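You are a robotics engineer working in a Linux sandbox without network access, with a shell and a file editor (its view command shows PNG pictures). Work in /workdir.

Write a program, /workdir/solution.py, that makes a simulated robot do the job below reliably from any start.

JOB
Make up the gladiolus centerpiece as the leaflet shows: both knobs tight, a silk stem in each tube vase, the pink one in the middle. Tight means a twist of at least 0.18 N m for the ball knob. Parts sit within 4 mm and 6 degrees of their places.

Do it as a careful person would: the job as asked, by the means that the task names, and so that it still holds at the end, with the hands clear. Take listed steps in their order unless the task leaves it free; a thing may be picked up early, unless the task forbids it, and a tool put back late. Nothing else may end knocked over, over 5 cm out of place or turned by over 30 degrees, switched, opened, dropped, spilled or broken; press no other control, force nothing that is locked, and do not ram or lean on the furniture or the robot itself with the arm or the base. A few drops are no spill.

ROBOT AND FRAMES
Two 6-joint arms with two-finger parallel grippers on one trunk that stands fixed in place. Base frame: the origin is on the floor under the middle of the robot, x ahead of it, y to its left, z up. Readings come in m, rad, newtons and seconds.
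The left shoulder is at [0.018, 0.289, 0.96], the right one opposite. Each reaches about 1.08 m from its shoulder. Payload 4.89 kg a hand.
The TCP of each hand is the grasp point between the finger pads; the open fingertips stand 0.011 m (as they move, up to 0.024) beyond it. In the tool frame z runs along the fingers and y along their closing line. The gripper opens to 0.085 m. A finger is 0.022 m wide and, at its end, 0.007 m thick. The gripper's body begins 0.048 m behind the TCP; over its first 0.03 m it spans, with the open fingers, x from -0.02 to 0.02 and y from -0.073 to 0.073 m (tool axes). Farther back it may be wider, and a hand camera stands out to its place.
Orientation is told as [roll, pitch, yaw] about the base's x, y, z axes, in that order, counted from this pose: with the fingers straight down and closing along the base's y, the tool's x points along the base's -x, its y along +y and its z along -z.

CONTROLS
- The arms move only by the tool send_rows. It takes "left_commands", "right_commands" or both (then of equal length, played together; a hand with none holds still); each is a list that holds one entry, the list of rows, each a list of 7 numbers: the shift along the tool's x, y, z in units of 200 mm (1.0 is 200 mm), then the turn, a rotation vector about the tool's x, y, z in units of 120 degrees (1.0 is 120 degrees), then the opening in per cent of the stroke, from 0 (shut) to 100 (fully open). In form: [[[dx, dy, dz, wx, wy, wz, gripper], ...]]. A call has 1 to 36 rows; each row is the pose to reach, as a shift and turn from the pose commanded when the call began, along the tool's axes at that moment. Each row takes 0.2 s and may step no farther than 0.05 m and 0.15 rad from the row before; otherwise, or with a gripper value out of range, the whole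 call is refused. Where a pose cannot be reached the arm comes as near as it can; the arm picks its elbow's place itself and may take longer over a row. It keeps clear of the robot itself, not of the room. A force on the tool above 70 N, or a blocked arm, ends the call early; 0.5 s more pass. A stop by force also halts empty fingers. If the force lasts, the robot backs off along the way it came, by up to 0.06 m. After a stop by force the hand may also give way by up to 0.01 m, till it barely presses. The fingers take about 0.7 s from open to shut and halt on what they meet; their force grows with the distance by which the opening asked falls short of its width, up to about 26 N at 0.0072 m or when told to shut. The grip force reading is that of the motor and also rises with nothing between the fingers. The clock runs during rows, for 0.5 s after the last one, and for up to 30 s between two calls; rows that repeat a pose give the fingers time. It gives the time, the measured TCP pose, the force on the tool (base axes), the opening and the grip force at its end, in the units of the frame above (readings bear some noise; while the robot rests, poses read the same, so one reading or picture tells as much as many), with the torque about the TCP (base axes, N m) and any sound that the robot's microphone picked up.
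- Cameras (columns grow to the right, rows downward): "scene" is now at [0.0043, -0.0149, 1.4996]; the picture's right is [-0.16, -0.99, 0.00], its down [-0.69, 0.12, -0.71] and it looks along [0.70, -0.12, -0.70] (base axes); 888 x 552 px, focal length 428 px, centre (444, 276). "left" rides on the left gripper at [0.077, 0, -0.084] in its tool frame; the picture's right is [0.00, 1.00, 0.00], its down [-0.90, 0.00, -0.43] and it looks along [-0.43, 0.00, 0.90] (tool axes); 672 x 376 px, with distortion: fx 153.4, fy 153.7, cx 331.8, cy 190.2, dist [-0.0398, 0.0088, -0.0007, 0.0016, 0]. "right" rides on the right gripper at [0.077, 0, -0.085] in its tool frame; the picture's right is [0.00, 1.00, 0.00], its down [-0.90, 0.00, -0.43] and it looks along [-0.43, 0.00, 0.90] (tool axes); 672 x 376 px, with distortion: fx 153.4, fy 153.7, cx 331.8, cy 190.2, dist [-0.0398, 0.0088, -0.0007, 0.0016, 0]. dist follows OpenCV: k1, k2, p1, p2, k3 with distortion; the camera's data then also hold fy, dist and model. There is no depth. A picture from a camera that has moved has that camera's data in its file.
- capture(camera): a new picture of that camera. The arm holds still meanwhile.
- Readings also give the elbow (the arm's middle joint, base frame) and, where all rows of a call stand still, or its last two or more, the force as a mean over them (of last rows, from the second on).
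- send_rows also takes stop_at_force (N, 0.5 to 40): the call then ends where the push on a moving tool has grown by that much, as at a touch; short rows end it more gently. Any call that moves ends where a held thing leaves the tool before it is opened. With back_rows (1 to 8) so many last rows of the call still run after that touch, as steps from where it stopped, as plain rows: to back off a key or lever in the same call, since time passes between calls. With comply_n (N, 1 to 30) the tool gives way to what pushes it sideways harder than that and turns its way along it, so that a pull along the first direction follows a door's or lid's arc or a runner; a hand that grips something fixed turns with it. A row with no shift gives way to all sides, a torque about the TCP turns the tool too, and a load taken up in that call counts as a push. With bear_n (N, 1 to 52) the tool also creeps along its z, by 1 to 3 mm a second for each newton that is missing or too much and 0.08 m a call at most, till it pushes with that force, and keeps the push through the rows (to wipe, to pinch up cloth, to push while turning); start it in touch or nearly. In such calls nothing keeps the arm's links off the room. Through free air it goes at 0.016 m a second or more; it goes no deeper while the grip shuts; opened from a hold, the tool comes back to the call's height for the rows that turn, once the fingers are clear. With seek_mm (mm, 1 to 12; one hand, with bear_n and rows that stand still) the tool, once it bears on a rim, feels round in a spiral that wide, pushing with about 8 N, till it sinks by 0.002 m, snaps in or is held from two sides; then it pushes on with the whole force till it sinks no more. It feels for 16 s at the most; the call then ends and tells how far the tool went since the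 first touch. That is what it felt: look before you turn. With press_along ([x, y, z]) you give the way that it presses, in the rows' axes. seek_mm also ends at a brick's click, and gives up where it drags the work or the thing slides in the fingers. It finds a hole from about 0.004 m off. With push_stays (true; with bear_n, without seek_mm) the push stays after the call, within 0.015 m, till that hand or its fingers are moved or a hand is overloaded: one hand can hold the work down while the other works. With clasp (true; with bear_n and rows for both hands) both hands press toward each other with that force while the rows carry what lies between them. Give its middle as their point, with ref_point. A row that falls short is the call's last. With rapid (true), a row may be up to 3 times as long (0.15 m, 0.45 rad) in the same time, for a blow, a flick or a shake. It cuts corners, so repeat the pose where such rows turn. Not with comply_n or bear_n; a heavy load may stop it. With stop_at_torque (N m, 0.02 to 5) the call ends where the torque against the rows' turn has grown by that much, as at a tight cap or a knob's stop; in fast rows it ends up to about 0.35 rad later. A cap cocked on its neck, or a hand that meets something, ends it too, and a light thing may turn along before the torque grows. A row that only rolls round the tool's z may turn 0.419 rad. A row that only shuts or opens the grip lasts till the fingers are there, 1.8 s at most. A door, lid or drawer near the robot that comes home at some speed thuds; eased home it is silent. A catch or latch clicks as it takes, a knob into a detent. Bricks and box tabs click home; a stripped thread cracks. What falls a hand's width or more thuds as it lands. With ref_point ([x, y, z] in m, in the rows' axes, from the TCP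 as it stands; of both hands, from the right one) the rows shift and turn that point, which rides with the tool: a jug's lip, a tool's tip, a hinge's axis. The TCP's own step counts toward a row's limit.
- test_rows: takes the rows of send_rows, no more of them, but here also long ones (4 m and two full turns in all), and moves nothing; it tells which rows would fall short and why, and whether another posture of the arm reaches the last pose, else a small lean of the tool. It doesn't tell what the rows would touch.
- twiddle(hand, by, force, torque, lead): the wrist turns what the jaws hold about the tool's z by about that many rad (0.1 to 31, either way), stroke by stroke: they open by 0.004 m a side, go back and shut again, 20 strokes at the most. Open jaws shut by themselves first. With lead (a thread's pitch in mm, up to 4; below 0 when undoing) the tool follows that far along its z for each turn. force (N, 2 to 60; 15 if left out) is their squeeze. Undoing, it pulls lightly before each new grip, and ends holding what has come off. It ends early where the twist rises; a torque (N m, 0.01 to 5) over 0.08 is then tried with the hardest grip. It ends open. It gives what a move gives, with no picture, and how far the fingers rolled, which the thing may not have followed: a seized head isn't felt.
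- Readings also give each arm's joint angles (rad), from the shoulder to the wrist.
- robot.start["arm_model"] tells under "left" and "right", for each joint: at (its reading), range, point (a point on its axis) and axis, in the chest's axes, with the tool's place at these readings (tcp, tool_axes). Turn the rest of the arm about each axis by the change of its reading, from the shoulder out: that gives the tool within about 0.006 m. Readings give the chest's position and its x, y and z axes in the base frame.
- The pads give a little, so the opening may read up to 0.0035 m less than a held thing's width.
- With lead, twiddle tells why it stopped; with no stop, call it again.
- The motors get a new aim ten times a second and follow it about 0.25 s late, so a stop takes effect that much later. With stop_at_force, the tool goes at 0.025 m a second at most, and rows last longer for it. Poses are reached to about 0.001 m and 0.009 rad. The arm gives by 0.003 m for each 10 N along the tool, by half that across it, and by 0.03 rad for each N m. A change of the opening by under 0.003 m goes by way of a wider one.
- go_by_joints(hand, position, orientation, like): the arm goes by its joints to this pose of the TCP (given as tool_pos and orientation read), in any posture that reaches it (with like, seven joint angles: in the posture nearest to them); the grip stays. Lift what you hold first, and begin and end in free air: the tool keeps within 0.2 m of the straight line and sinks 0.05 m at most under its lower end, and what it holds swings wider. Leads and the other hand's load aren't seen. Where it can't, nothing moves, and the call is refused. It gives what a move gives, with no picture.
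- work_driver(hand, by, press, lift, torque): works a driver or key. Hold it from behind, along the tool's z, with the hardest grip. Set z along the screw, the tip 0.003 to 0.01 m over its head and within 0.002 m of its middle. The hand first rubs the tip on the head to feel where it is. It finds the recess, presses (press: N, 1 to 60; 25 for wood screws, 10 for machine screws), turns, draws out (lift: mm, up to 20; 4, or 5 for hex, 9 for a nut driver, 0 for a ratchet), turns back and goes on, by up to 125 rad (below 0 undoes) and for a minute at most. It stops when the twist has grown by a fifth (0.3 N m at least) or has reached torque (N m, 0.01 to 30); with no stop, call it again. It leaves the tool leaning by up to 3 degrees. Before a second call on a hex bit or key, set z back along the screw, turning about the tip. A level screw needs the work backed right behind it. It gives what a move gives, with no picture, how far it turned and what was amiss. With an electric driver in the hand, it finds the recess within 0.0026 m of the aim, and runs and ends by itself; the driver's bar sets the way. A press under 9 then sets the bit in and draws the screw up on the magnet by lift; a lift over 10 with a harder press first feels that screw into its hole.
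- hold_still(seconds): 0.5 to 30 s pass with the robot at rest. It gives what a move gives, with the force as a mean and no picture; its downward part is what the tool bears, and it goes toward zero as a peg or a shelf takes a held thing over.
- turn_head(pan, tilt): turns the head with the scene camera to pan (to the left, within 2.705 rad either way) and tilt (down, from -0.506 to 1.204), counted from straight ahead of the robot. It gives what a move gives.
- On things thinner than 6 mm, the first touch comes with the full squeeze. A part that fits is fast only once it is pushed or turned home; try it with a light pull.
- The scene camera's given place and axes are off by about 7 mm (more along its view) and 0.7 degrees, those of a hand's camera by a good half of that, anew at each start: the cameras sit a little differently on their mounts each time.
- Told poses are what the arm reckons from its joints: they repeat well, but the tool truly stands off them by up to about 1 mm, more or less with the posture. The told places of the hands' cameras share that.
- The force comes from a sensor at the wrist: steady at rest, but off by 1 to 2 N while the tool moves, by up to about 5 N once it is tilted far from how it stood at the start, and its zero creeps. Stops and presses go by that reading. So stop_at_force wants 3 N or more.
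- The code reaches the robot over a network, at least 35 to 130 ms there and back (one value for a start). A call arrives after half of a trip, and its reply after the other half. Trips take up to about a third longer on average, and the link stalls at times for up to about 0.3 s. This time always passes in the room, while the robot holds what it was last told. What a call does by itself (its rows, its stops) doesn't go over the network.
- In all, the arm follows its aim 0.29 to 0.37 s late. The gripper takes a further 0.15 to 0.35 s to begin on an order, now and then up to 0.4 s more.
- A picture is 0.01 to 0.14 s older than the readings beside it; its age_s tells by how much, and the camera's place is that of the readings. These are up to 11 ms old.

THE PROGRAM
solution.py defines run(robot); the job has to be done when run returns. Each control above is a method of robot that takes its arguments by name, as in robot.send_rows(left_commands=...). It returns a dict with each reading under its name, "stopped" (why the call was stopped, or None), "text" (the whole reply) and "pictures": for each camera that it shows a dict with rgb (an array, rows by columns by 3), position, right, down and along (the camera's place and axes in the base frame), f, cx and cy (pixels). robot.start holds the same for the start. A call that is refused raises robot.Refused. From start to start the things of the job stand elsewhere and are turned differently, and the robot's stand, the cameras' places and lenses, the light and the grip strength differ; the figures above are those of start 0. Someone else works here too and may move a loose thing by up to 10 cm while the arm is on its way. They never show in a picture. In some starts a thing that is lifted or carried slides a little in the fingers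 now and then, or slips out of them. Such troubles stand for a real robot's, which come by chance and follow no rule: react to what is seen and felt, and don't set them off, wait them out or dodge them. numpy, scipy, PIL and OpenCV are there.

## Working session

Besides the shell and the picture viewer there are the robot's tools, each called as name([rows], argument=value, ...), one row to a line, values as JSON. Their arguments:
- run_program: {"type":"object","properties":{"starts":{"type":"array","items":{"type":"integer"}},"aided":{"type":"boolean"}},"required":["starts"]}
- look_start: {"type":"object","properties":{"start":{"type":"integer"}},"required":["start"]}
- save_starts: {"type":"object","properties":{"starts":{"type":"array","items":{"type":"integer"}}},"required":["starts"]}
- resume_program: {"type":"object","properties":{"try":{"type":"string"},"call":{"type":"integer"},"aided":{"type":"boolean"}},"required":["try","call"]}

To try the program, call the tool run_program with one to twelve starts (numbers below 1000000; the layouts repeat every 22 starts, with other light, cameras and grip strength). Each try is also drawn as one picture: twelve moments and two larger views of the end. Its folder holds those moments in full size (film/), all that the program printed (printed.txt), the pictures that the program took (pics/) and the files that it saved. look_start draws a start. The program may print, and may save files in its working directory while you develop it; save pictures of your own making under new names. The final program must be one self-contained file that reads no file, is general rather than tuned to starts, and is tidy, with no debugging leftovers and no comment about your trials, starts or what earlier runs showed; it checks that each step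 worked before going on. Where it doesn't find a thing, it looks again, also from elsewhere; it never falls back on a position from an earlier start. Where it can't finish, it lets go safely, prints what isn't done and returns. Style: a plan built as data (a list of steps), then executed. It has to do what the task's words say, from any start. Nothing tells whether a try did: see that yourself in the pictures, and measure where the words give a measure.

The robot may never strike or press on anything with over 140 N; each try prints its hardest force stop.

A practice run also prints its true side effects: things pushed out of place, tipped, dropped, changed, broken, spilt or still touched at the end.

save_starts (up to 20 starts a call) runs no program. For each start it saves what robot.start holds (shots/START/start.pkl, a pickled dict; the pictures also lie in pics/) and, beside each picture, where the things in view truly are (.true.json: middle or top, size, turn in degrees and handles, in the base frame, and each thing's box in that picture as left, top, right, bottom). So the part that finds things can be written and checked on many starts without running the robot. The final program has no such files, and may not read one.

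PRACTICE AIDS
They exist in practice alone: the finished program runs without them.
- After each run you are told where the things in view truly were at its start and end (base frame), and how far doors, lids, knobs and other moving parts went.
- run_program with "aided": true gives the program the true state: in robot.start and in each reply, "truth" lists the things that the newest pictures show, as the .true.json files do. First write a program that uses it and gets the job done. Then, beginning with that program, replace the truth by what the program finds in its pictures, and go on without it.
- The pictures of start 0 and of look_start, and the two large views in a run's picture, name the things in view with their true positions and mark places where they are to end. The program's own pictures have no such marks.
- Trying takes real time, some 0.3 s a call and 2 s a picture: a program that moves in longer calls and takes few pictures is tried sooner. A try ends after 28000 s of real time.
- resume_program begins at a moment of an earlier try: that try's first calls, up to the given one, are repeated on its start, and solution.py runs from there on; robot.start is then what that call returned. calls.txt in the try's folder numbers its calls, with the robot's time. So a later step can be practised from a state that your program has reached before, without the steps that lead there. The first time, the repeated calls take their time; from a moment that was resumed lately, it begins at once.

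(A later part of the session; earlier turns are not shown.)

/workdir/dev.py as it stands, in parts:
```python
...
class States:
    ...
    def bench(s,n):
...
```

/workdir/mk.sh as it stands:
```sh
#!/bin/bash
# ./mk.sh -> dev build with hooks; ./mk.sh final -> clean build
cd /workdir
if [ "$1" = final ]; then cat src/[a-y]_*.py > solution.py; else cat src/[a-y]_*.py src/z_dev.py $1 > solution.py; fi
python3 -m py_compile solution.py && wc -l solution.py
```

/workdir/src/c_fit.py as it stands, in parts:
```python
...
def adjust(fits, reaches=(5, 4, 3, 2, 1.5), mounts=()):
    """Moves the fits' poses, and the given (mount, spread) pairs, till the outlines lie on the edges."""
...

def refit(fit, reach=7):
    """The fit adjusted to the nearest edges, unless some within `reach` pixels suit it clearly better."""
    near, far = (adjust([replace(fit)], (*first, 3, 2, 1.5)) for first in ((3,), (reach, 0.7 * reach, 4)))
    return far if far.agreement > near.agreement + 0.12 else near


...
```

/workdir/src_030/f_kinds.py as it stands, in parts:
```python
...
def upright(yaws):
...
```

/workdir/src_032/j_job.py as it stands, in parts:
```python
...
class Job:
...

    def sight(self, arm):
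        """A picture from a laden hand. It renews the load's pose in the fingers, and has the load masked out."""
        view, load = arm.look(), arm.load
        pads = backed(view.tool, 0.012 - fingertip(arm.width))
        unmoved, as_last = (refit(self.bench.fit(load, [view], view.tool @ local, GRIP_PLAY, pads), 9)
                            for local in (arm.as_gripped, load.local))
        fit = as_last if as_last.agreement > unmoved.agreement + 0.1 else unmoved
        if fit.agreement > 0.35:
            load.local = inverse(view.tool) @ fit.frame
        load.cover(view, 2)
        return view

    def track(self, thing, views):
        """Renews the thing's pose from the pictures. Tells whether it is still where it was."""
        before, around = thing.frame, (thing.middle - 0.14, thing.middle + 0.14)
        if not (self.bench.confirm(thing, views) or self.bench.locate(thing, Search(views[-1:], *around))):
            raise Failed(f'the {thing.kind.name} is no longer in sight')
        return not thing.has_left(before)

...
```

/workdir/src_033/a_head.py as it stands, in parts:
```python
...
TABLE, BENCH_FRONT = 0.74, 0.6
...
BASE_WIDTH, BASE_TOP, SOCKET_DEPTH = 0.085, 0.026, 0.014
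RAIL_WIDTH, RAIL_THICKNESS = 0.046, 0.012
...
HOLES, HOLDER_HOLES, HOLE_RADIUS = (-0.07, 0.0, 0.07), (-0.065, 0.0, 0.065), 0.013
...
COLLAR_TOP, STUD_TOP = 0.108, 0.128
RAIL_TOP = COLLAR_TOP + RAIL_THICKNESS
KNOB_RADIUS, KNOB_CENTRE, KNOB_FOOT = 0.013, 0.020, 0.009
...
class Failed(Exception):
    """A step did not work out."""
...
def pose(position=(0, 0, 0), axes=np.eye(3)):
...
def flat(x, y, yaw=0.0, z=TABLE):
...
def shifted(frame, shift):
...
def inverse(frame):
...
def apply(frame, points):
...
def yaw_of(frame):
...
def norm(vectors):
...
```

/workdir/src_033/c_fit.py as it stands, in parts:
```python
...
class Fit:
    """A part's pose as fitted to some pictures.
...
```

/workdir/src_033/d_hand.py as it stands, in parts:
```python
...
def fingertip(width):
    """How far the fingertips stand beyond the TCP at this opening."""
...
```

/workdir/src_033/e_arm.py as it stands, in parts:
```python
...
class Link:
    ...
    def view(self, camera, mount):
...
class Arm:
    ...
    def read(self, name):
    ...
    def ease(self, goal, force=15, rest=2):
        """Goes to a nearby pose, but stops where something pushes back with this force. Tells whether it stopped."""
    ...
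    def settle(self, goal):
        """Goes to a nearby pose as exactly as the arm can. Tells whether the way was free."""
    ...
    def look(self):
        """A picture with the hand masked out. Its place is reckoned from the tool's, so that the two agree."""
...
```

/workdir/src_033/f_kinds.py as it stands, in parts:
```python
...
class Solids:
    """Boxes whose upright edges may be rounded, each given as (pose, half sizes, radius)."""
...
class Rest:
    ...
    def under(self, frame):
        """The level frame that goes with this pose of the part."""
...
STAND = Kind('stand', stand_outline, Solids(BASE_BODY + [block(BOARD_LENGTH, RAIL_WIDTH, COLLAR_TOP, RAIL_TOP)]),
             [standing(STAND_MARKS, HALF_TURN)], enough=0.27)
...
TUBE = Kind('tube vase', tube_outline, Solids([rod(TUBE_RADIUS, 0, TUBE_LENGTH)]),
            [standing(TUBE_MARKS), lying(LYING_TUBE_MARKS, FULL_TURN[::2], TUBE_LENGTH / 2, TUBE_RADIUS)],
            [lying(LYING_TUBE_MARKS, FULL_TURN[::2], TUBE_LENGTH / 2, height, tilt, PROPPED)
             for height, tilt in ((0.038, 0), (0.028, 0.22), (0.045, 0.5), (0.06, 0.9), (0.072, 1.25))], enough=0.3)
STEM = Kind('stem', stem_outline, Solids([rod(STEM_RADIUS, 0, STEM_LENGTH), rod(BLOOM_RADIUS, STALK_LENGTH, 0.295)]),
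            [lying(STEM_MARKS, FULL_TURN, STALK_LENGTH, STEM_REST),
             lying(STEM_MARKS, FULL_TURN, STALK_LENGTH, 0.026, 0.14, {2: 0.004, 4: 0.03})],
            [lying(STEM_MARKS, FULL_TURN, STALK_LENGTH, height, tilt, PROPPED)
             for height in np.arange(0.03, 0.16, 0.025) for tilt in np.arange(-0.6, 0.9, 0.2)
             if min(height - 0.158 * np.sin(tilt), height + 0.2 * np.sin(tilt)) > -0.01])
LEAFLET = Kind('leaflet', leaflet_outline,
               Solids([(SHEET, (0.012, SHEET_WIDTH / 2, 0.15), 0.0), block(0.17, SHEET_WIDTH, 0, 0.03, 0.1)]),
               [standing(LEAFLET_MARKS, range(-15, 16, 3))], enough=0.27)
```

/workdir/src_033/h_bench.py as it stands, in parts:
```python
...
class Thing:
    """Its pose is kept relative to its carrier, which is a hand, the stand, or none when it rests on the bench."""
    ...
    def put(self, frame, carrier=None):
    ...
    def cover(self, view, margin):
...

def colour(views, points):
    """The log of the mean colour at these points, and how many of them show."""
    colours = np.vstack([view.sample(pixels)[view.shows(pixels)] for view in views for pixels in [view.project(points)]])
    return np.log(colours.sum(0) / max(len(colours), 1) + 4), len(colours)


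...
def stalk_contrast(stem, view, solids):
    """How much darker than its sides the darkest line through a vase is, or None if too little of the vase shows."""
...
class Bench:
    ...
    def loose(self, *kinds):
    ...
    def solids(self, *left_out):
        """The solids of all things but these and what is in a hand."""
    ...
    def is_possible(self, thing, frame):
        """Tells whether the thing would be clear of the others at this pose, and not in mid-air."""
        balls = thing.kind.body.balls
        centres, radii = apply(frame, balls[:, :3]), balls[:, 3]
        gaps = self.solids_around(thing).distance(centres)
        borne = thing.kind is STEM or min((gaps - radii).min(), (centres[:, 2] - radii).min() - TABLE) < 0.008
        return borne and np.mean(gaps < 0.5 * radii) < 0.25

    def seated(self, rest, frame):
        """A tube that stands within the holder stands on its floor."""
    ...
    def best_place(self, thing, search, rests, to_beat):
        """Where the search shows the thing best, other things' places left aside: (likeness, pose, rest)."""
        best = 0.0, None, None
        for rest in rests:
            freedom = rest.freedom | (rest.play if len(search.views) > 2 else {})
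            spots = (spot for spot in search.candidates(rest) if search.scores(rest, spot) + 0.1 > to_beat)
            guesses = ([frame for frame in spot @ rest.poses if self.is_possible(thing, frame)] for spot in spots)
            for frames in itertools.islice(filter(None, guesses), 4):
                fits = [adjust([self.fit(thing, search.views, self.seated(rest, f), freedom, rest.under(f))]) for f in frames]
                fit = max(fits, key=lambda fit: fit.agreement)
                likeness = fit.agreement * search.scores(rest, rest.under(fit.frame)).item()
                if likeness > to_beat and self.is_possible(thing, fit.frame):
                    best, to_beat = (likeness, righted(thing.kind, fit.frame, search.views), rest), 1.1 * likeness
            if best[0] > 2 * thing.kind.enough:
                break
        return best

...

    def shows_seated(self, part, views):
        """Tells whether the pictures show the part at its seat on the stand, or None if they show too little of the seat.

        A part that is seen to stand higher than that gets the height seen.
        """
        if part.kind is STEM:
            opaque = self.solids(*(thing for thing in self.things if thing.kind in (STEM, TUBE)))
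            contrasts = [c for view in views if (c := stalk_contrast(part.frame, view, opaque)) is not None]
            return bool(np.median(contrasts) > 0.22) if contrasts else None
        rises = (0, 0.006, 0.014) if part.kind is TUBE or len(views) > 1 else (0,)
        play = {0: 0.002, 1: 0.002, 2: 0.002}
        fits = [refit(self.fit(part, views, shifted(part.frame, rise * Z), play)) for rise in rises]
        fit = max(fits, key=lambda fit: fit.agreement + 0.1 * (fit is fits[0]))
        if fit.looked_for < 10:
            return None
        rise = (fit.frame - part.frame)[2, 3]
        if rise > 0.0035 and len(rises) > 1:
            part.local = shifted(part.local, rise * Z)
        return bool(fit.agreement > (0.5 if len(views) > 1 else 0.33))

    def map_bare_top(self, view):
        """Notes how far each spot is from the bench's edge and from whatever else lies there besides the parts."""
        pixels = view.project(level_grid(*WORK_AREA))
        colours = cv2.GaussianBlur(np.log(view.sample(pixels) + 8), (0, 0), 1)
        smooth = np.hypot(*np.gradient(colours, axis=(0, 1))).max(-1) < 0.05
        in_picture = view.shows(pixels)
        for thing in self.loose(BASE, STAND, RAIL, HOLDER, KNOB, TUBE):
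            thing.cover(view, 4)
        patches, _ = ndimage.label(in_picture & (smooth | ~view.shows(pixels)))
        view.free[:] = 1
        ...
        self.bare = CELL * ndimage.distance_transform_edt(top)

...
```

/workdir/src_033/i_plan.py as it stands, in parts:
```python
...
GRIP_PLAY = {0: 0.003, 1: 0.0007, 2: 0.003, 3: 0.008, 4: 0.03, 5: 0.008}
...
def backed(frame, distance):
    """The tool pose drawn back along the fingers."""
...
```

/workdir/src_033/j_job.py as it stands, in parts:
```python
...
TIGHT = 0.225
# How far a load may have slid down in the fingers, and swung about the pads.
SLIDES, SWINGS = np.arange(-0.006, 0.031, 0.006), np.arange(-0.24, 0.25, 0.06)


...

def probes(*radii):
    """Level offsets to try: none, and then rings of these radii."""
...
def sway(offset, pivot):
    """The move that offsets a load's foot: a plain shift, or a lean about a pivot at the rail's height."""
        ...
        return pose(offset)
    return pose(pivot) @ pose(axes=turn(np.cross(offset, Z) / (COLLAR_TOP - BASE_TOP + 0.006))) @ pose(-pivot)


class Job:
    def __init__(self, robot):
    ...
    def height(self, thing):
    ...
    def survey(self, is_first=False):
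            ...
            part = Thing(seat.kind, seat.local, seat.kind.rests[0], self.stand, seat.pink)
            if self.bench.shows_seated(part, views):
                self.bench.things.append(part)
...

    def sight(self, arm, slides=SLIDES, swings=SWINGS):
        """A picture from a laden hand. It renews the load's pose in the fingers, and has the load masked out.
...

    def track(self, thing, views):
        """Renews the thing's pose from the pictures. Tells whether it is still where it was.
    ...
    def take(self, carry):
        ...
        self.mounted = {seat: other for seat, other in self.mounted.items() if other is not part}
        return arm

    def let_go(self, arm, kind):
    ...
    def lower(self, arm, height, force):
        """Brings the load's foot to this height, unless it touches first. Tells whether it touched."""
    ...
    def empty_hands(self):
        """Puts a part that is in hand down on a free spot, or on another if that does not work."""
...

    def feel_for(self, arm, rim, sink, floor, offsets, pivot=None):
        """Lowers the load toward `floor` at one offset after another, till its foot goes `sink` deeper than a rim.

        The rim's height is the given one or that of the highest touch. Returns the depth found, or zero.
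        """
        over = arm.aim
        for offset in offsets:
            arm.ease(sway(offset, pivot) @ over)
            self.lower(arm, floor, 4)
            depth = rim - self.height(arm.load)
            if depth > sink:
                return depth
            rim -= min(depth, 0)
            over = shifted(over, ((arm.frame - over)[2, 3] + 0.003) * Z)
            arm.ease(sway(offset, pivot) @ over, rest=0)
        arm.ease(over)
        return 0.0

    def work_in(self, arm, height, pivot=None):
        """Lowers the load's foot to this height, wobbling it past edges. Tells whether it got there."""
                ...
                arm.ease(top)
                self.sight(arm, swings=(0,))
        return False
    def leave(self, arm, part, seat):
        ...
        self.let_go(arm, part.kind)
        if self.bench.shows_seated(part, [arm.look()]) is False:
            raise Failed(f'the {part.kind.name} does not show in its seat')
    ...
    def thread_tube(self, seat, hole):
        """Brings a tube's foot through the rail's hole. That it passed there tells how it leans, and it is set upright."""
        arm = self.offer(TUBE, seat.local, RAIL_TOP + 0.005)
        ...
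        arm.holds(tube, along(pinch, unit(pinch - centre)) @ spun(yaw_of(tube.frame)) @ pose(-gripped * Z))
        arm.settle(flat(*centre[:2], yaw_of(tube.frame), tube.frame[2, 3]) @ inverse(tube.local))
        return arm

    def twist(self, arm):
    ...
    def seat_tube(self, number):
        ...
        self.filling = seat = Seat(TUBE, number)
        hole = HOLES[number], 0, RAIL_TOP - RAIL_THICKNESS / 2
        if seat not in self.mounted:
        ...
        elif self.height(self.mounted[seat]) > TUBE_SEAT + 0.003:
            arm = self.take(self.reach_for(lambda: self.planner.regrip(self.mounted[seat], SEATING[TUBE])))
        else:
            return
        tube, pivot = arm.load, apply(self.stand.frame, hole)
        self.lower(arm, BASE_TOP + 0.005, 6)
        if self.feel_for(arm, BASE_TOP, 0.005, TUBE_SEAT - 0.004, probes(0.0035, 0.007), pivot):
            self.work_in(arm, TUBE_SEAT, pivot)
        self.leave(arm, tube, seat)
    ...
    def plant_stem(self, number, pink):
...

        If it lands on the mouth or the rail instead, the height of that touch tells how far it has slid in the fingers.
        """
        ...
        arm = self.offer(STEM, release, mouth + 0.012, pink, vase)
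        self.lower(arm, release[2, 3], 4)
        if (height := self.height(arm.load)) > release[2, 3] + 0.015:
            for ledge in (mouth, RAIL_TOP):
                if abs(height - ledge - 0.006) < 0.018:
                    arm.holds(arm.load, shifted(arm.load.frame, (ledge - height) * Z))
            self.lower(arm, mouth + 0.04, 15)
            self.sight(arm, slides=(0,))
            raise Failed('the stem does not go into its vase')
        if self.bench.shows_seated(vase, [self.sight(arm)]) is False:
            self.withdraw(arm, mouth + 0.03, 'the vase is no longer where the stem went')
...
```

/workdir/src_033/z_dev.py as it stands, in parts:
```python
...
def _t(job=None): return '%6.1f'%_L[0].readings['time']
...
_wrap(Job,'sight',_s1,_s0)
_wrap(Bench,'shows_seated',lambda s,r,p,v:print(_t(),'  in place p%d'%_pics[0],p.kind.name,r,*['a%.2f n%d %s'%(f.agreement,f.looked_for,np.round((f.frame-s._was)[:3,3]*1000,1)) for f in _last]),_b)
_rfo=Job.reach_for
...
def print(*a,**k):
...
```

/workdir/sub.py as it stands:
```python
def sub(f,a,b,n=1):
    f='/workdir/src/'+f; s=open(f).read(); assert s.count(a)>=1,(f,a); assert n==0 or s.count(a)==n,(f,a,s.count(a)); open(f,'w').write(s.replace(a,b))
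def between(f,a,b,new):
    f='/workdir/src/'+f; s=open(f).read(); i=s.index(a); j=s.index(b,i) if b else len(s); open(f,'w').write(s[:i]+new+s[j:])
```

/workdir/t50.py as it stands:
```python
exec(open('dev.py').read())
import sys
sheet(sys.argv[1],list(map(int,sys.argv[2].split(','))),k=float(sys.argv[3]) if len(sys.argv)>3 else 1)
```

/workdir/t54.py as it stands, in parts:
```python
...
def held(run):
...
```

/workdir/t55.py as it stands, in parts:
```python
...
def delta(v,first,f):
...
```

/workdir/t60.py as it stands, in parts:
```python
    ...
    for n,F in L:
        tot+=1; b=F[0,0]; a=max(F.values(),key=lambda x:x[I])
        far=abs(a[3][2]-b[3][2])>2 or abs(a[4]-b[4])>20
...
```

```bash
cd /workdir && sed -e 's/a=max(F.values(),key=lambda x:x\[I\])/a=max((x for k,x in F.items() if k[1]==0),key=lambda x:x[I])/' t60.py > t60b.py && python3 t60b.py tube 50 .07 1; cat > t68.py <<'E'
exec(open("t55.py").read().split("\nif __name__")[0])
for run in sys.argv[1:]:
    S,H=held(run)
    for n,k,g,first,local in H:
        if k is not STEM: continue
        v=S.view(n); B=S.bench(n); others=Solids(p for t in B.things if t.where not in('left','right') for p in t.pieces)
        pads=backed(v.tool,.012-fingertip(v.width)); b=refit(Fit(k,v.tool@first,[v],GRIP_PLAY,others,pads),9)
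        if b.looked_for<20 or b.agreement>.84: continue
        A=[adjust([Fit(k,v.tool@first@pose(-s*.006*Z),[v],GRIP_PLAY,others,pads)]) for s in range(-1,6)]; a=max(A,key=lambda f:f.agreement)
        print(run,'g%d p%d'%(g,n),'pitch %.2f'%np.arccos(-first[2,2]),'%.2f n%d'%(b.agreement,b.looked_for),delta(v,first,b),'| %.2f n%d'%(a.agreement,a.looked_for),delta(v,first,a))
E
python3 t68.py 032_start{7,11,12,13,16,17,18,20} 030_start{5,6,8,9,10} 033_start{0,1,3,4,14,15,16,19,21}
```

```text
32_7 p63 0.44(1,11)->0.68(11,-14) | p64 0.35(1,7)->0.55(12,-7) | p65 0.34(2,5)->0.61(12,-5) | p66 0.37(2,-6)->0.53(11,14)
32_11 p123 0.53(1,10)->0.79(11,9) | p124 0.58(0,8)->0.83(12,-2) | p125 0.42(2,17)->0.72(10,3) | p126 0.31(1,10)->0.54(10,3) | p127 0.48(2,35)->0.88(11,50) | p128 0.61(2,34)->0.82(11,41) | p129 0.47(2,32)->0.62(13,37) | p130 0.41(0,-10)->0.61(11,32)
32_12 p52 0.48(0,7)->0.94(25,-7) | p53 0.36(0,16)->0.83(27,-9) | p54 0.24(0,12)->0.69(27,-11) | p55 0.23(0,7)->0.68(27,-6)
32_13 0.83(1,-8) | p38 0.83(-1,-13)->0.92(2,11) | 0.82(-2,-15)
33_2 0.79(-1,0) | 0.93(-1,0) | 0.62(-1,9) | 0.69(-1,13) | 0.60(-2,-8) | 0.38(-3,30) | 0.55(-2,19) | p75 0.47(-2,21)->0.58(-1,-8) | 0.39(-1,8)
32_16 0.80(0,2) | 0.77(4,-14) | p51 0.62(0,4)->0.72(6,-13) | p52 0.56(0,-4)->0.68(6,-12)
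32_17 0.90(1,-9) | 0.85(2,-7) | p46 0.65(0,32)->0.73(26,3) | p47 0.74(-0,-21)->0.82(-2,-28)
33_4 0.87(1,-9) | p52 0.62(1,0)->0.86(7,-18) | p53 0.64(1,4)->0.76(8,-5)
275 62
032_start7 g13 p90 pitch 1.27 0.82 n52 s  0.3 x 0.3 r   6 | 0.80 n52 s  0.3 x 0.3 r   5
032_start7 g13 p91 pitch 1.27 0.65 n52 s -0.8 x 0.1 r  -3 | 0.67 n50 s -4.5 x 1.5 r  18
032_start12 g12 p95 pitch 1.27 0.72 n52 s  0.5 x 1.4 r  14 | 0.93 n50 s 18.0 x 1.5 r  14
032_start13 g12 p74 pitch 1.27 0.81 n52 s  1.5 x 1.0 r  15 | 0.80 n54 s  5.2 x 0.8 r  -8
032_start16 g13 p90 pitch 1.27 0.70 n52 s -0.0 x 0.8 r   6 | 0.87 n58 s 13.5 x 1.8 r  25
032_start16 g13 p91 pitch 1.27 0.76 n52 s  0.1 x 0.7 r   6 | 0.89 n58 s 13.4 x 1.8 r  25
032_start17 g12 p75 pitch 1.27 0.82 n52 s  1.0 x 0.6 r   7 | 0.82 n54 s  6.5 x 0.4 r   4
032_start20 g10 p85 pitch 1.27 0.79 n52 s  0.9 x 0.2 r   3 | 0.83 n54 s  4.6 x 1.5 r -20
032_start20 g11 p92 pitch 1.27 0.75 n52 s  0.6 x 0.2 r   2 | 0.74 n52 s  0.6 x 0.3 r   2
030_start5 g11 p70 pitch 1.27 0.75 n52 s -0.0 x 0.4 r  -2 | 0.91 n56 s  7.7 x 0.4 r  11
030_start5 g12 p77 pitch 1.27 0.70 n52 s -0.4 x 0.3 r  -3 | 0.70 n52 s -0.3 x 0.3 r  -3
030_start6 g13 p86 pitch 1.27 0.61 n52 s  0.1 x 0.9 r  -1 | 0.64 n52 s 29.9 x 0.9 r  -1
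030_start8 g13 p79 pitch 1.27 0.66 n52 s  0.5 x 0.2 r   4 | 0.67 n52 s 18.0 x 0.6 r  -3
030_start9 g13 p77 pitch 1.27 0.63 n52 s  0.0 x 0.2 r   1 | 0.66 n60 s 18.5 x 0.5 r   8
033_start0 g12 p72 pitch 1.27 0.84 n52 s  0.3 x 0.5 r   4 | 0.86 n52 s  0.3 x 0.5 r   4
033_start0 g12 p74 pitch 1.27 0.64 n52 s -0.0 x 0.4 r   3 | 0.68 n54 s  4.8 x 0.5 r  -9
033_start1 g12 p74 pitch 1.27 0.63 n52 s  0.5 x 0.7 r  -3 | 0.70 n50 s -6.0 x 1.1 r  -8
033_start3 g13 p87 pitch 1.27 0.72 n52 s  0.3 x 0.6 r   6 | 0.72 n52 s  0.2 x 0.7 r   7
033_start4 g12 p74 pitch 1.27 0.61 n52 s -0.0 x 0.9 r  -4 | 0.65 n60 s 18.2 x 0.7 r  -2
033_start14 g10 p60 pitch 1.27 0.80 n52 s  0.7 x 0.4 r   4 | 0.80 n52 s  0.7 x 0.4 r   4
033_start14 g12 p74 pitch 1.27 0.59 n52 s  0.4 x 0.4 r   2 | 0.59 n50 s -6.1 x 0.5 r   0
033_start15 g10 p60 pitch 1.27 0.79 n52 s  0.8 x 0.7 r  -2 | 0.79 n52 s  0.8 x 0.7 r  -2
033_start15 g11 p67 pitch 1.27 0.80 n52 s  0.9 x 0.6 r   3 | 0.84 n54 s  4.7 x 1.8 r -19
033_start15 g12 p74 pitch 1.26 0.51 n52 s -0.0 x 0.8 r  -2 | 0.53 n52 s 30.0 x 0.9 r  -4
033_start19 g10 p60 pitch 1.42 0.73 n52 s -0.0 x 1.0 r -11 | 0.88 n46 s 30.0 x 1.4 r -13
033_start19 g11 p79 pitch 1.27 0.71 n52 s  0.0 x 1.6 r  13 | 0.87 n51 s 30.0 x 2.2 r  19
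033_start19 g11 p80 pitch 1.27 0.70 n52 s  0.0 x 1.2 r  11 | 0.84 n52 s 18.0 x 1.2 r  11
033_start19 g11 p81 pitch 1.27 0.82 n52 s -0.2 x 1.2 r   9 | 0.93 n52 s 18.0 x 1.5 r  15
033_start19 g13 p95 pitch 1.42 0.81 n52 s  0.2 x 1.7 r -13 | 0.92 n46 s 18.0 x 1.5 r -13
033_start21 g10 p62 pitch 1.27 0.73 n52 s  0.6 x 0.3 r   2 | 0.70 n52 s  0.6 x 0.3 r   2
033_start21 g11 p69 pitch 1.27 0.77 n52 s  0.5 x 0.5 r   0 | 0.77 n52 s  0.5 x 0.5 r   0
033_start21 g12 p76 pitch 1.27 0.57 n52 s  0.2 x 0.3 r   3 | 0.57 n54 s 24.0 x 0.1 r  -1
```

```bash
cd /workdir && python3 - <<'E'
from sub import *
between('j_job.py',"    def sight(","    def track(",'''    def sight(self, arm):
        """A picture from a laden hand. It renews the load's pose in the fingers, and has the load masked out.

        A long part that does not show clearly where it was is looked for farther down, as it may have slid.
        """
        view, load = arm.look(), arm.load
        pads = backed(view.tool, 0.012 - fingertip(arm.width))
        fit = refit(self.bench.fit(load, [view], view.tool @ arm.hold, GRIP_PLAY, pads), 9)
        if load.kind in (TUBE, STEM) and fit.agreement < 0.85 and fit.looked_for > 50:
            slid = clearest(adjust([replace(fit, frame=view.tool @ arm.first_hold @ pose(-slide * Z))]) for slide in SLIDES)
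            if slid.agreement > max(0.5, fit.agreement + 0.14):
                fit, arm.hold = slid, inverse(view.tool) @ slid.frame
        if fit.agreement > 0.35:
            load.local = inverse(view.tool) @ fit.frame
        load.cover(view, 2)
        return view

''')
sub('j_job.py',"# How far a load may have slid down in the fingers, and swung about the pads.\nSLIDES, SWINGS = np.arange(-0.006, 0.031, 0.006), np.arange(-0.24, 0.25, 0.06)\n","SLIDES = np.arange(0, 0.031, 0.005)\n")
sub('j_job.py',", swings=(0,))",")",0)
sub('c_fit.py',"def refit(",'''def clearest(fits):
    return max(fits, key=lambda fit: fit.agreement)


def refit(''')
sub('h_bench.py',"""                fits = [adjust([self.fit(thing, search.views, self.seated(rest, f), freedom, rest.under(f))]) for f in frames]
                fit = max(fits, key=lambda fit: fit.agreement)
""","""                fit = clearest(adjust([self.fit(thing, search.views, self.seated(rest, frame), freedom, rest.under(frame))])
                               for frame in frames)
""")
# move probes and sway forward
s=open('src/j_job.py').read(); i=s.index('def probes('); j=s.index('class Job:'); blk=s[i:j]; open('src/j_job.py','w').write(s[:i]+s[j:])
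sub('h_bench.py',"def colour(views, points):",blk+"def colour(views, points):")
between('h_bench.py',"    def shows_seated(","    def map_bare_top",'''    def shows_seated(self, part, views, may_stand_high=False):
        """Tells whether the pictures show the part at its seat on the stand, or None if they show too little of the seat.

        A part that may stand high gets the pose seen if it does. A tube can then also lean in the rail's hole.
        """
        if part.kind is STEM:
            opaque = self.solids(*(thing for thing in self.things if thing.kind in (STEM, TUBE)))
            contrasts = [c for view in views if (c := stalk_contrast(part.frame, view, opaque)) is not None]
            return bool(np.median(contrasts) > 0.22) if contrasts else None
        frames = [shifted(part.frame, rise * Z) for rise in ((0, 0.006, 0.014) if may_stand_high else (0,))]
        play, hole = {0: 0.002, 1: 0.002, 2: 0.002}, pose(apply(part.carrier.frame, (*part.local[:2, 3], RAIL_MIDDLE)))
        if may_stand_high and part.kind is TUBE and len(views) > 1:
            frames += [sway(offset, hole[:3, 3]) @ frames[-1] for offset in probes(0.006)[1:]]
            play |= {3: 0.02, 4: 0.02}
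        fits = [refit(self.fit(part, views, frame, play, hole)) for frame in frames]
        fit = max(fits, key=lambda fit: fit.agreement + 0.1 * (fit is fits[0]))
        if fit.looked_for < 10:
            return None
        if may_stand_high and (fit.frame - part.frame)[2, 3] > 0.0035:
            part.put(fit.frame, part.carrier)
        return bool(fit.agreement > (0.45 if len(views) > 1 else 0.33))

''')
sub('a_head.py',"RAIL_TOP = COLLAR_TOP + RAIL_THICKNESS","RAIL_MIDDLE, RAIL_TOP = COLLAR_TOP + RAIL_THICKNESS / 2, COLLAR_TOP + RAIL_THICKNESS")
sub('h_bench.py',"(COLLAR_TOP - BASE_TOP + 0.006)","(RAIL_MIDDLE - BASE_TOP)")
sub('j_job.py',"HOLES[number], 0, RAIL_TOP - RAIL_THICKNESS / 2","HOLES[number], 0, RAIL_MIDDLE")
sub('j_job.py',"self.bench.shows_seated(part, views):","self.bench.shows_seated(part, views, may_stand_high=True):")
sub('j_job.py',"self.bench.shows_seated(part, [arm.look()]) is False","self.bench.shows_seated(part, [arm.look()], may_stand_high=part.kind is TUBE) is False")
sub('j_job.py',"""        arm.settle(flat(*centre[:2], yaw_of(tube.frame), tube.frame[2, 3]) @ inverse(tube.local))
        return arm
""","        return arm\n")
sub('j_job.py',"That it passed there tells how it leans, and it is set upright.","That it passed there tells how it leans.")
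sub('j_job.py',"""SEATING[TUBE])))
        else:
            return
        tube, pivot = arm.load, apply(self.stand.frame, hole)
""","""SEATING[TUBE])))
            self.lower(arm, BASE_TOP + 0.005, 6)
        else:
            return
        tube, pivot = arm.load, apply(self.stand.frame, hole)
        arm.settle(flat(*pivot[:2], yaw_of(tube.frame), tube.frame[2, 3]) @ inverse(tube.local))
""")
between('j_job.py',"    def feel_for(","    def work_in(",'''    def feel_for(self, arm, rim, sink, floor, offsets, pivot=None):
        """Lowers the load toward `floor` at one offset after another, till its foot goes `sink` deeper than a rim.

        The rim's height is the given one, or that of most touches if they are higher. Returns the depth found, or zero.
        """
        over, touches = arm.aim, []
        for offset in offsets:
            arm.ease(sway(offset, pivot) @ over)
            self.lower(arm, floor, 4)
            depth = max(rim, np.median(touches or rim)) - self.height(arm.load)
            if depth > sink:
                return depth
            touches.append(self.height(arm.load))
            over = shifted(over, ((arm.frame - over)[2, 3] + 0.003) * Z)
            arm.ease(sway(offset, pivot) @ over, rest=0)
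        arm.ease(over)
        return 0.0

''')
between('j_job.py',"        self.lower(arm, release[2, 3], 4)\n","        if self.bench.shows_seated(vase",'''        self.lower(arm, release[2, 3], 4)
        if self.height(arm.load) > release[2, 3] + 0.015:
            self.lower(arm, mouth + 0.04, 15)
            self.empty_hands()
            raise Failed('the stem does not go into its vase')
''')
sub('j_job.py',"If it lands on the mouth or the rail instead, the height of that touch tells how far it has slid in the fingers.","If it lands on the mouth or the rail instead, it is askew in the fingers, and is put down to be taken anew.")
sub('z_dev.py',"lambda s,r,p,v:print(_t(),'  in place","lambda s,r,p,v,**k:print(_t(),'  in place")
sub('z_dev.py',"np.round((f.frame-s._was)[:3,3]*1000,1)) for f in _last]","np.round((f.frame-s._was)[:3,3]*1000)) for f in _last]")
E
./mk.sh; cat > t69.py <<'E'
exec(open('dev.py').read())
import sys,time
_rf=refit; L=[]
def refit(*a,**k): r=_rf(*a,**k); L.append(r); return r
def test(run,n0):
    S=States(run); V=[S.view(n) for n in range(n0,n0+9)]; B=S.bench(n0+9); B.things=[t for t in B.things if t.kind in(STAND,LEAFLET) or t.where=='stand']
    st=B.loose(STAND)[0]
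    for t in B.things:
        if t.where=='stand': t.put(t.frame,st)
    for x in HOLES:
        p=(x,0,.012); t=Thing(TUBE,pose(p),TUBE.rests[0],st); there=[o for o in B.things if o.kind is TUBE and o.carrier is st and norm(o.local[:3,3]-p)<.03]
        for o in there: B.things.remove(o)
        L.clear(); t0=time.time(); r=B.shows_seated(t,V,True); B.things+=there
        print(run,n0,x,'known' if there else '-',r,np.round(t.local[:3,3]*1000,1),' '.join('%.2f'%f.agreement for f in L),'%.1fs'%(time.time()-t0))
for a in sys.argv[1:]:
    r,n=a.split(':'); test(r,int(n))
E
python3 t69.py 033_start2:78 033_start2:87 033_start2:97 033_start2:106 033_start19:67 032_start12:57 032_start16:94
```

```text
2034 solution.py
033_start2 78 -0.07 known True [-70.   0.  12.] 0.61 0.59 0.41 0.34 0.40 0.38 0.40 0.41 0.40 1.2s
033_start2 78 0.0 known True [ 0.  0. 12.] 0.64 0.58 0.37 0.37 0.35 0.39 0.44 0.44 0.36 1.1s
033_start2 78 0.07 - True [68.2 -7.2 26.7] 0.30 0.37 0.50 0.50 0.53 0.51 0.41 0.32 0.31 1.2s
033_start2 87 -0.07 known True [-70.   0.  12.] 0.57 0.56 0.38 0.33 0.37 0.37 0.38 0.38 0.29 1.2s
033_start2 87 0.0 known True [ 0.  0. 12.] 0.57 0.56 0.28 0.27 0.29 0.26 0.28 0.25 0.30 1.1s
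033_start2 87 0.07 - True [68.3 -8.2 25.4] 0.27 0.35 0.43 0.44 0.48 0.45 0.41 0.40 0.31 1.1s
033_start2 97 -0.07 known True [-70.   0.  12.] 0.57 0.58 0.40 0.37 0.41 0.39 0.39 0.39 0.38 1.1s
033_start2 97 0.0 known True [ 0.  0. 12.] 0.64 0.56 0.40 0.36 0.36 0.38 0.38 0.38 0.34 1.1s
033_start2 97 0.07 - True [67.  -4.4 23.8] 0.51 0.53 0.56 0.56 0.60 0.58 0.55 0.45 0.46 1.1s
033_start2 106 -0.07 known True [-70.   0.  12.] 0.59 0.51 0.41 0.40 0.40 0.38 0.41 0.37 0.35 1.1s
033_start2 106 0.0 known True [ 0.  0. 12.] 0.59 0.60 0.34 0.32 0.35 0.31 0.33 0.30 0.31 1.1s
033_start2 106 0.07 - True [67.4 -6.9 26.2] 0.36 0.49 0.48 0.43 0.58 0.52 0.52 0.38 0.37 1.1s
033_start19 67 -0.07 known True [-70.   0.  12.] 0.60 0.62 0.38 0.40 0.36 0.33 0.36 0.36 0.36 1.1s
033_start19 67 0.0 known True [ 0.  0. 12.] 0.62 0.62 0.38 0.36 0.35 0.36 0.37 0.36 0.36 1.1s
033_start19 67 0.07 known True [70.  0. 12.] 0.61 0.60 0.36 0.58 0.33 0.31 0.33 0.27 0.56 1.1s
032_start12 57 -0.07 known True [-70.   0.  12.] 0.64 0.63 0.39 0.35 0.33 0.36 0.35 0.38 0.35 1.1s
032_start12 57 0.0 - False [ 0.4  1.3 26.2] 0.10 0.11 0.08 0.21 0.23 0.26 0.23 0.26 0.30 1.1s
032_start12 57 0.07 - False [69.4 -0.1 26.3] 0.11 0.11 0.17 0.15 0.20 0.22 0.12 0.14 0.16 1.1s
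032_start16 94 -0.07 known True [-69.5  -0.1  26.6] 0.61 0.59 0.71 0.66 0.62 0.69 0.71 0.71 0.65 1.2s
032_start16 94 0.0 known True [ 2.2 -1.1 26.9] 0.57 0.58 0.67 0.55 0.62 0.61 0.65 0.68 0.52 1.1s
032_start16 94 0.07 known True [70.  0. 12.] 0.64 0.64 0.42 0.37 0.39 0.41 0.44 0.43 0.38 1.2s
```

```bash
cd /workdir && python3 - <<'E'
from sub import *
sub('h_bench.py',"(0.45 if len(views) > 1 else 0.33)","(0.4 if len(views) > 1 else 0.33)")
E
sed -n 208,250p runs/032_start16/log.txt | grep -v stalk | cut -c1-150; ls runs/032_start16; python3 t50.py 032_start16 94,95,96,97,98,99,100,101,102 0.8
```

```text
1207.1   in hand p92 a0.00/0.00 n0 [-1.3  0.9 -0.1] [ 3.  6. -0.]
1207.1   in place p92 tube vase True a0.58 n52 [ 2.5 -1.  -1.2] a0.53 n40 [ 1.7 -1.3  6. ] a0.59 n39 [ 1.9 -1.3 14. ]
1212.9   in place p93 stem False
put a white stem in the near vase: the stem does not show in its seat
   best stand 0.54 ('(0.8712 -0.1538 0.7399 y106.7)', 0) 
1254.7   in place p100 stem False
   best tube holder 0.81 ('(0.9096 0.1446 0.7398 y-0.0)', 0) 
   best stem 0.00 None 
   best stem 0.44 ('(0.5204 -0.5196 0.9843 b-40 t-0.55)', 31) 
1254.7  take stem right c2.4 p1.27 x-0.008 r0.00 (0.5204 -0.5196 0.9843 b-40 t-0.55) -> (0.8913 -0.2209 0.7769 y-73.3) cpu 118
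1289.8   confirm p101 stem False a0.37 n68 d0.0 (0.5204 -0.5196 0.9843 b-40 t-0.55)
   best stem 0.00 None 
   best stem 0.00 None 
put a white stem in the near vase: the stem is no longer in sight
   best stand 0.50 ('(0.8715 -0.1541 0.7399 y106.7)', 0) 
1326.5   in place p107 stem False
   best tube holder 0.81 ('(0.9097 0.1446 0.7399 y-0.1)', 0) 
   best stem 0.00 None 
   best stem 0.36 ('(0.5213 -0.5206 0.9835 b-39 t-0.54)', 31) 
1326.5  take stem right c2.4 p1.27 x-0.008 r0.00 (0.5213 -0.5206 0.9835 b-39 t-0.54) -> (0.8917 -0.2211 0.7769 y-73.3) cpu 170
1361.7   confirm p108 stem False a0.33 n68 d0.0 (0.5213 -0.5206 0.9835 b-39 t-0.54)
   best stem 0.00 None 
   best stem 0.00 None 
put a white stem in the near vase: the stem is no longer in sight
   best stand 0.51 ('(0.8716 -0.1542 0.7399 y106.8)', 0) 
calls.txt
film
film.png
log.txt
pics
printed.txt
solution.py
states.pkl
```

View /workdir/v/sheet.png

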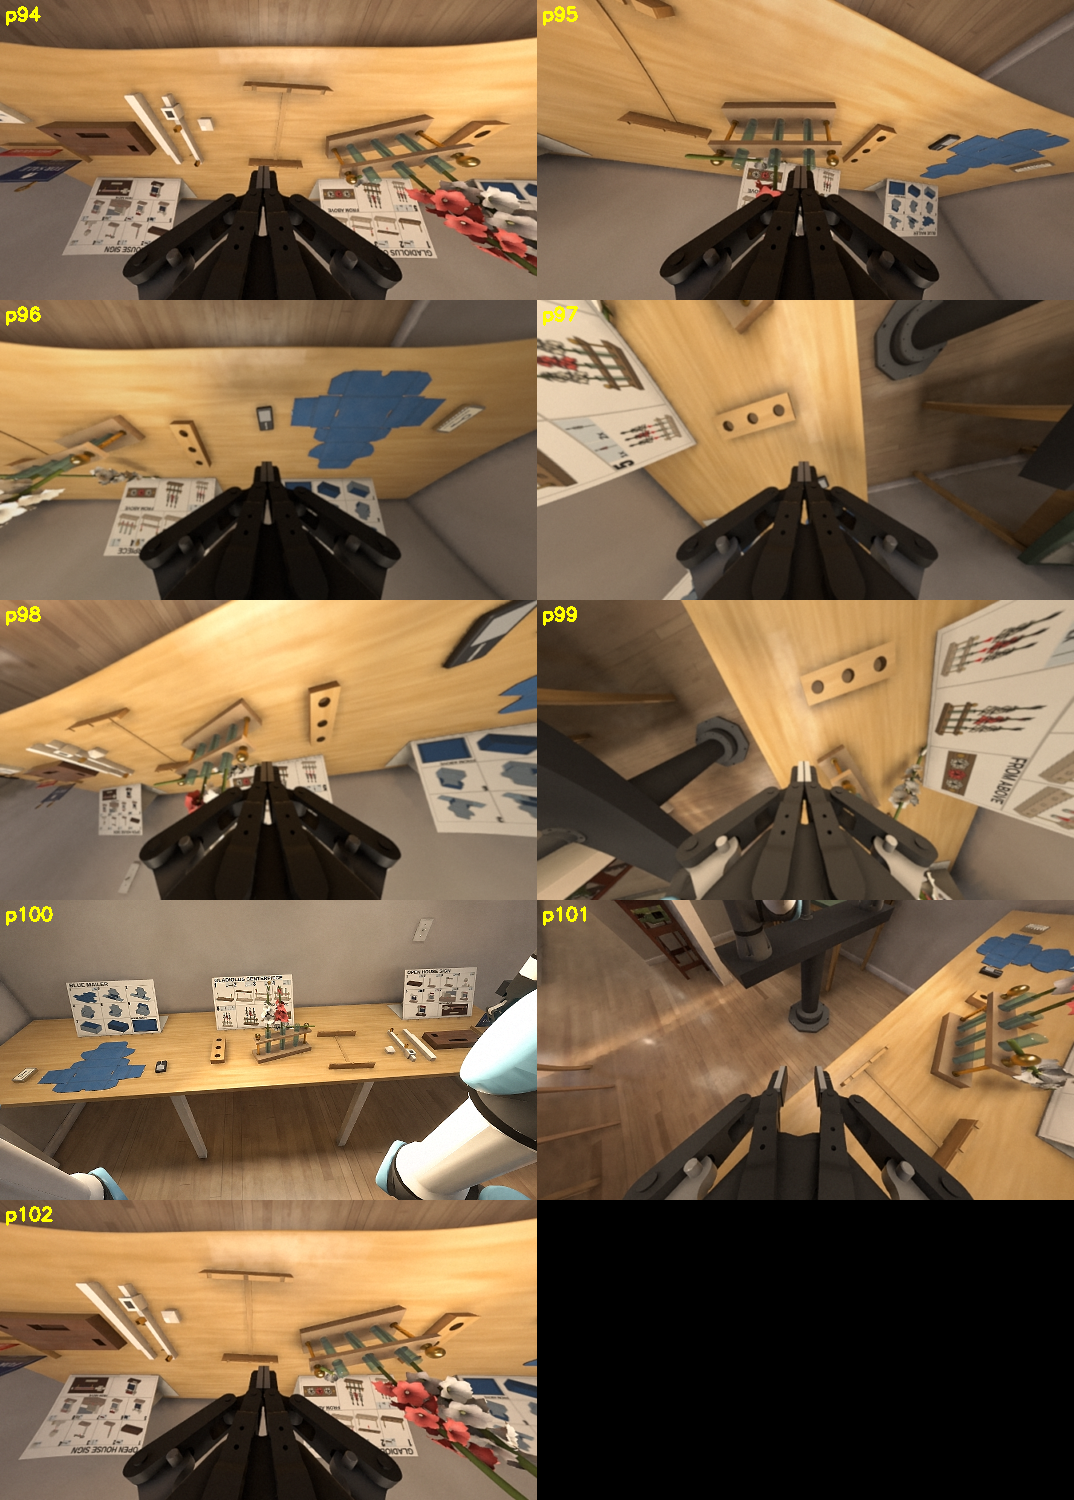

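```bash
cd /workdir && python3 - <<'E'
from sub import *
sub('h_bench.py',"""        borne = thing.kind is STEM or min((gaps - radii).min(), (centres[:, 2] - radii).min() - TABLE) < 0.008
        return borne and np.mean(gaps < 0.5 * radii) < 0.25
""","""        is_low = centres[:, 2].max() < TABLE + 0.1 if thing.kind is STEM else (centres[:, 2] - radii).min() < TABLE + 0.008
        return (is_low or (gaps - radii).min() < 0.008) and np.mean(gaps < 0.5 * radii) < 0.25
""")
E
./mk.sh; cp -r src src_034
```

```text
2034 solution.py
```

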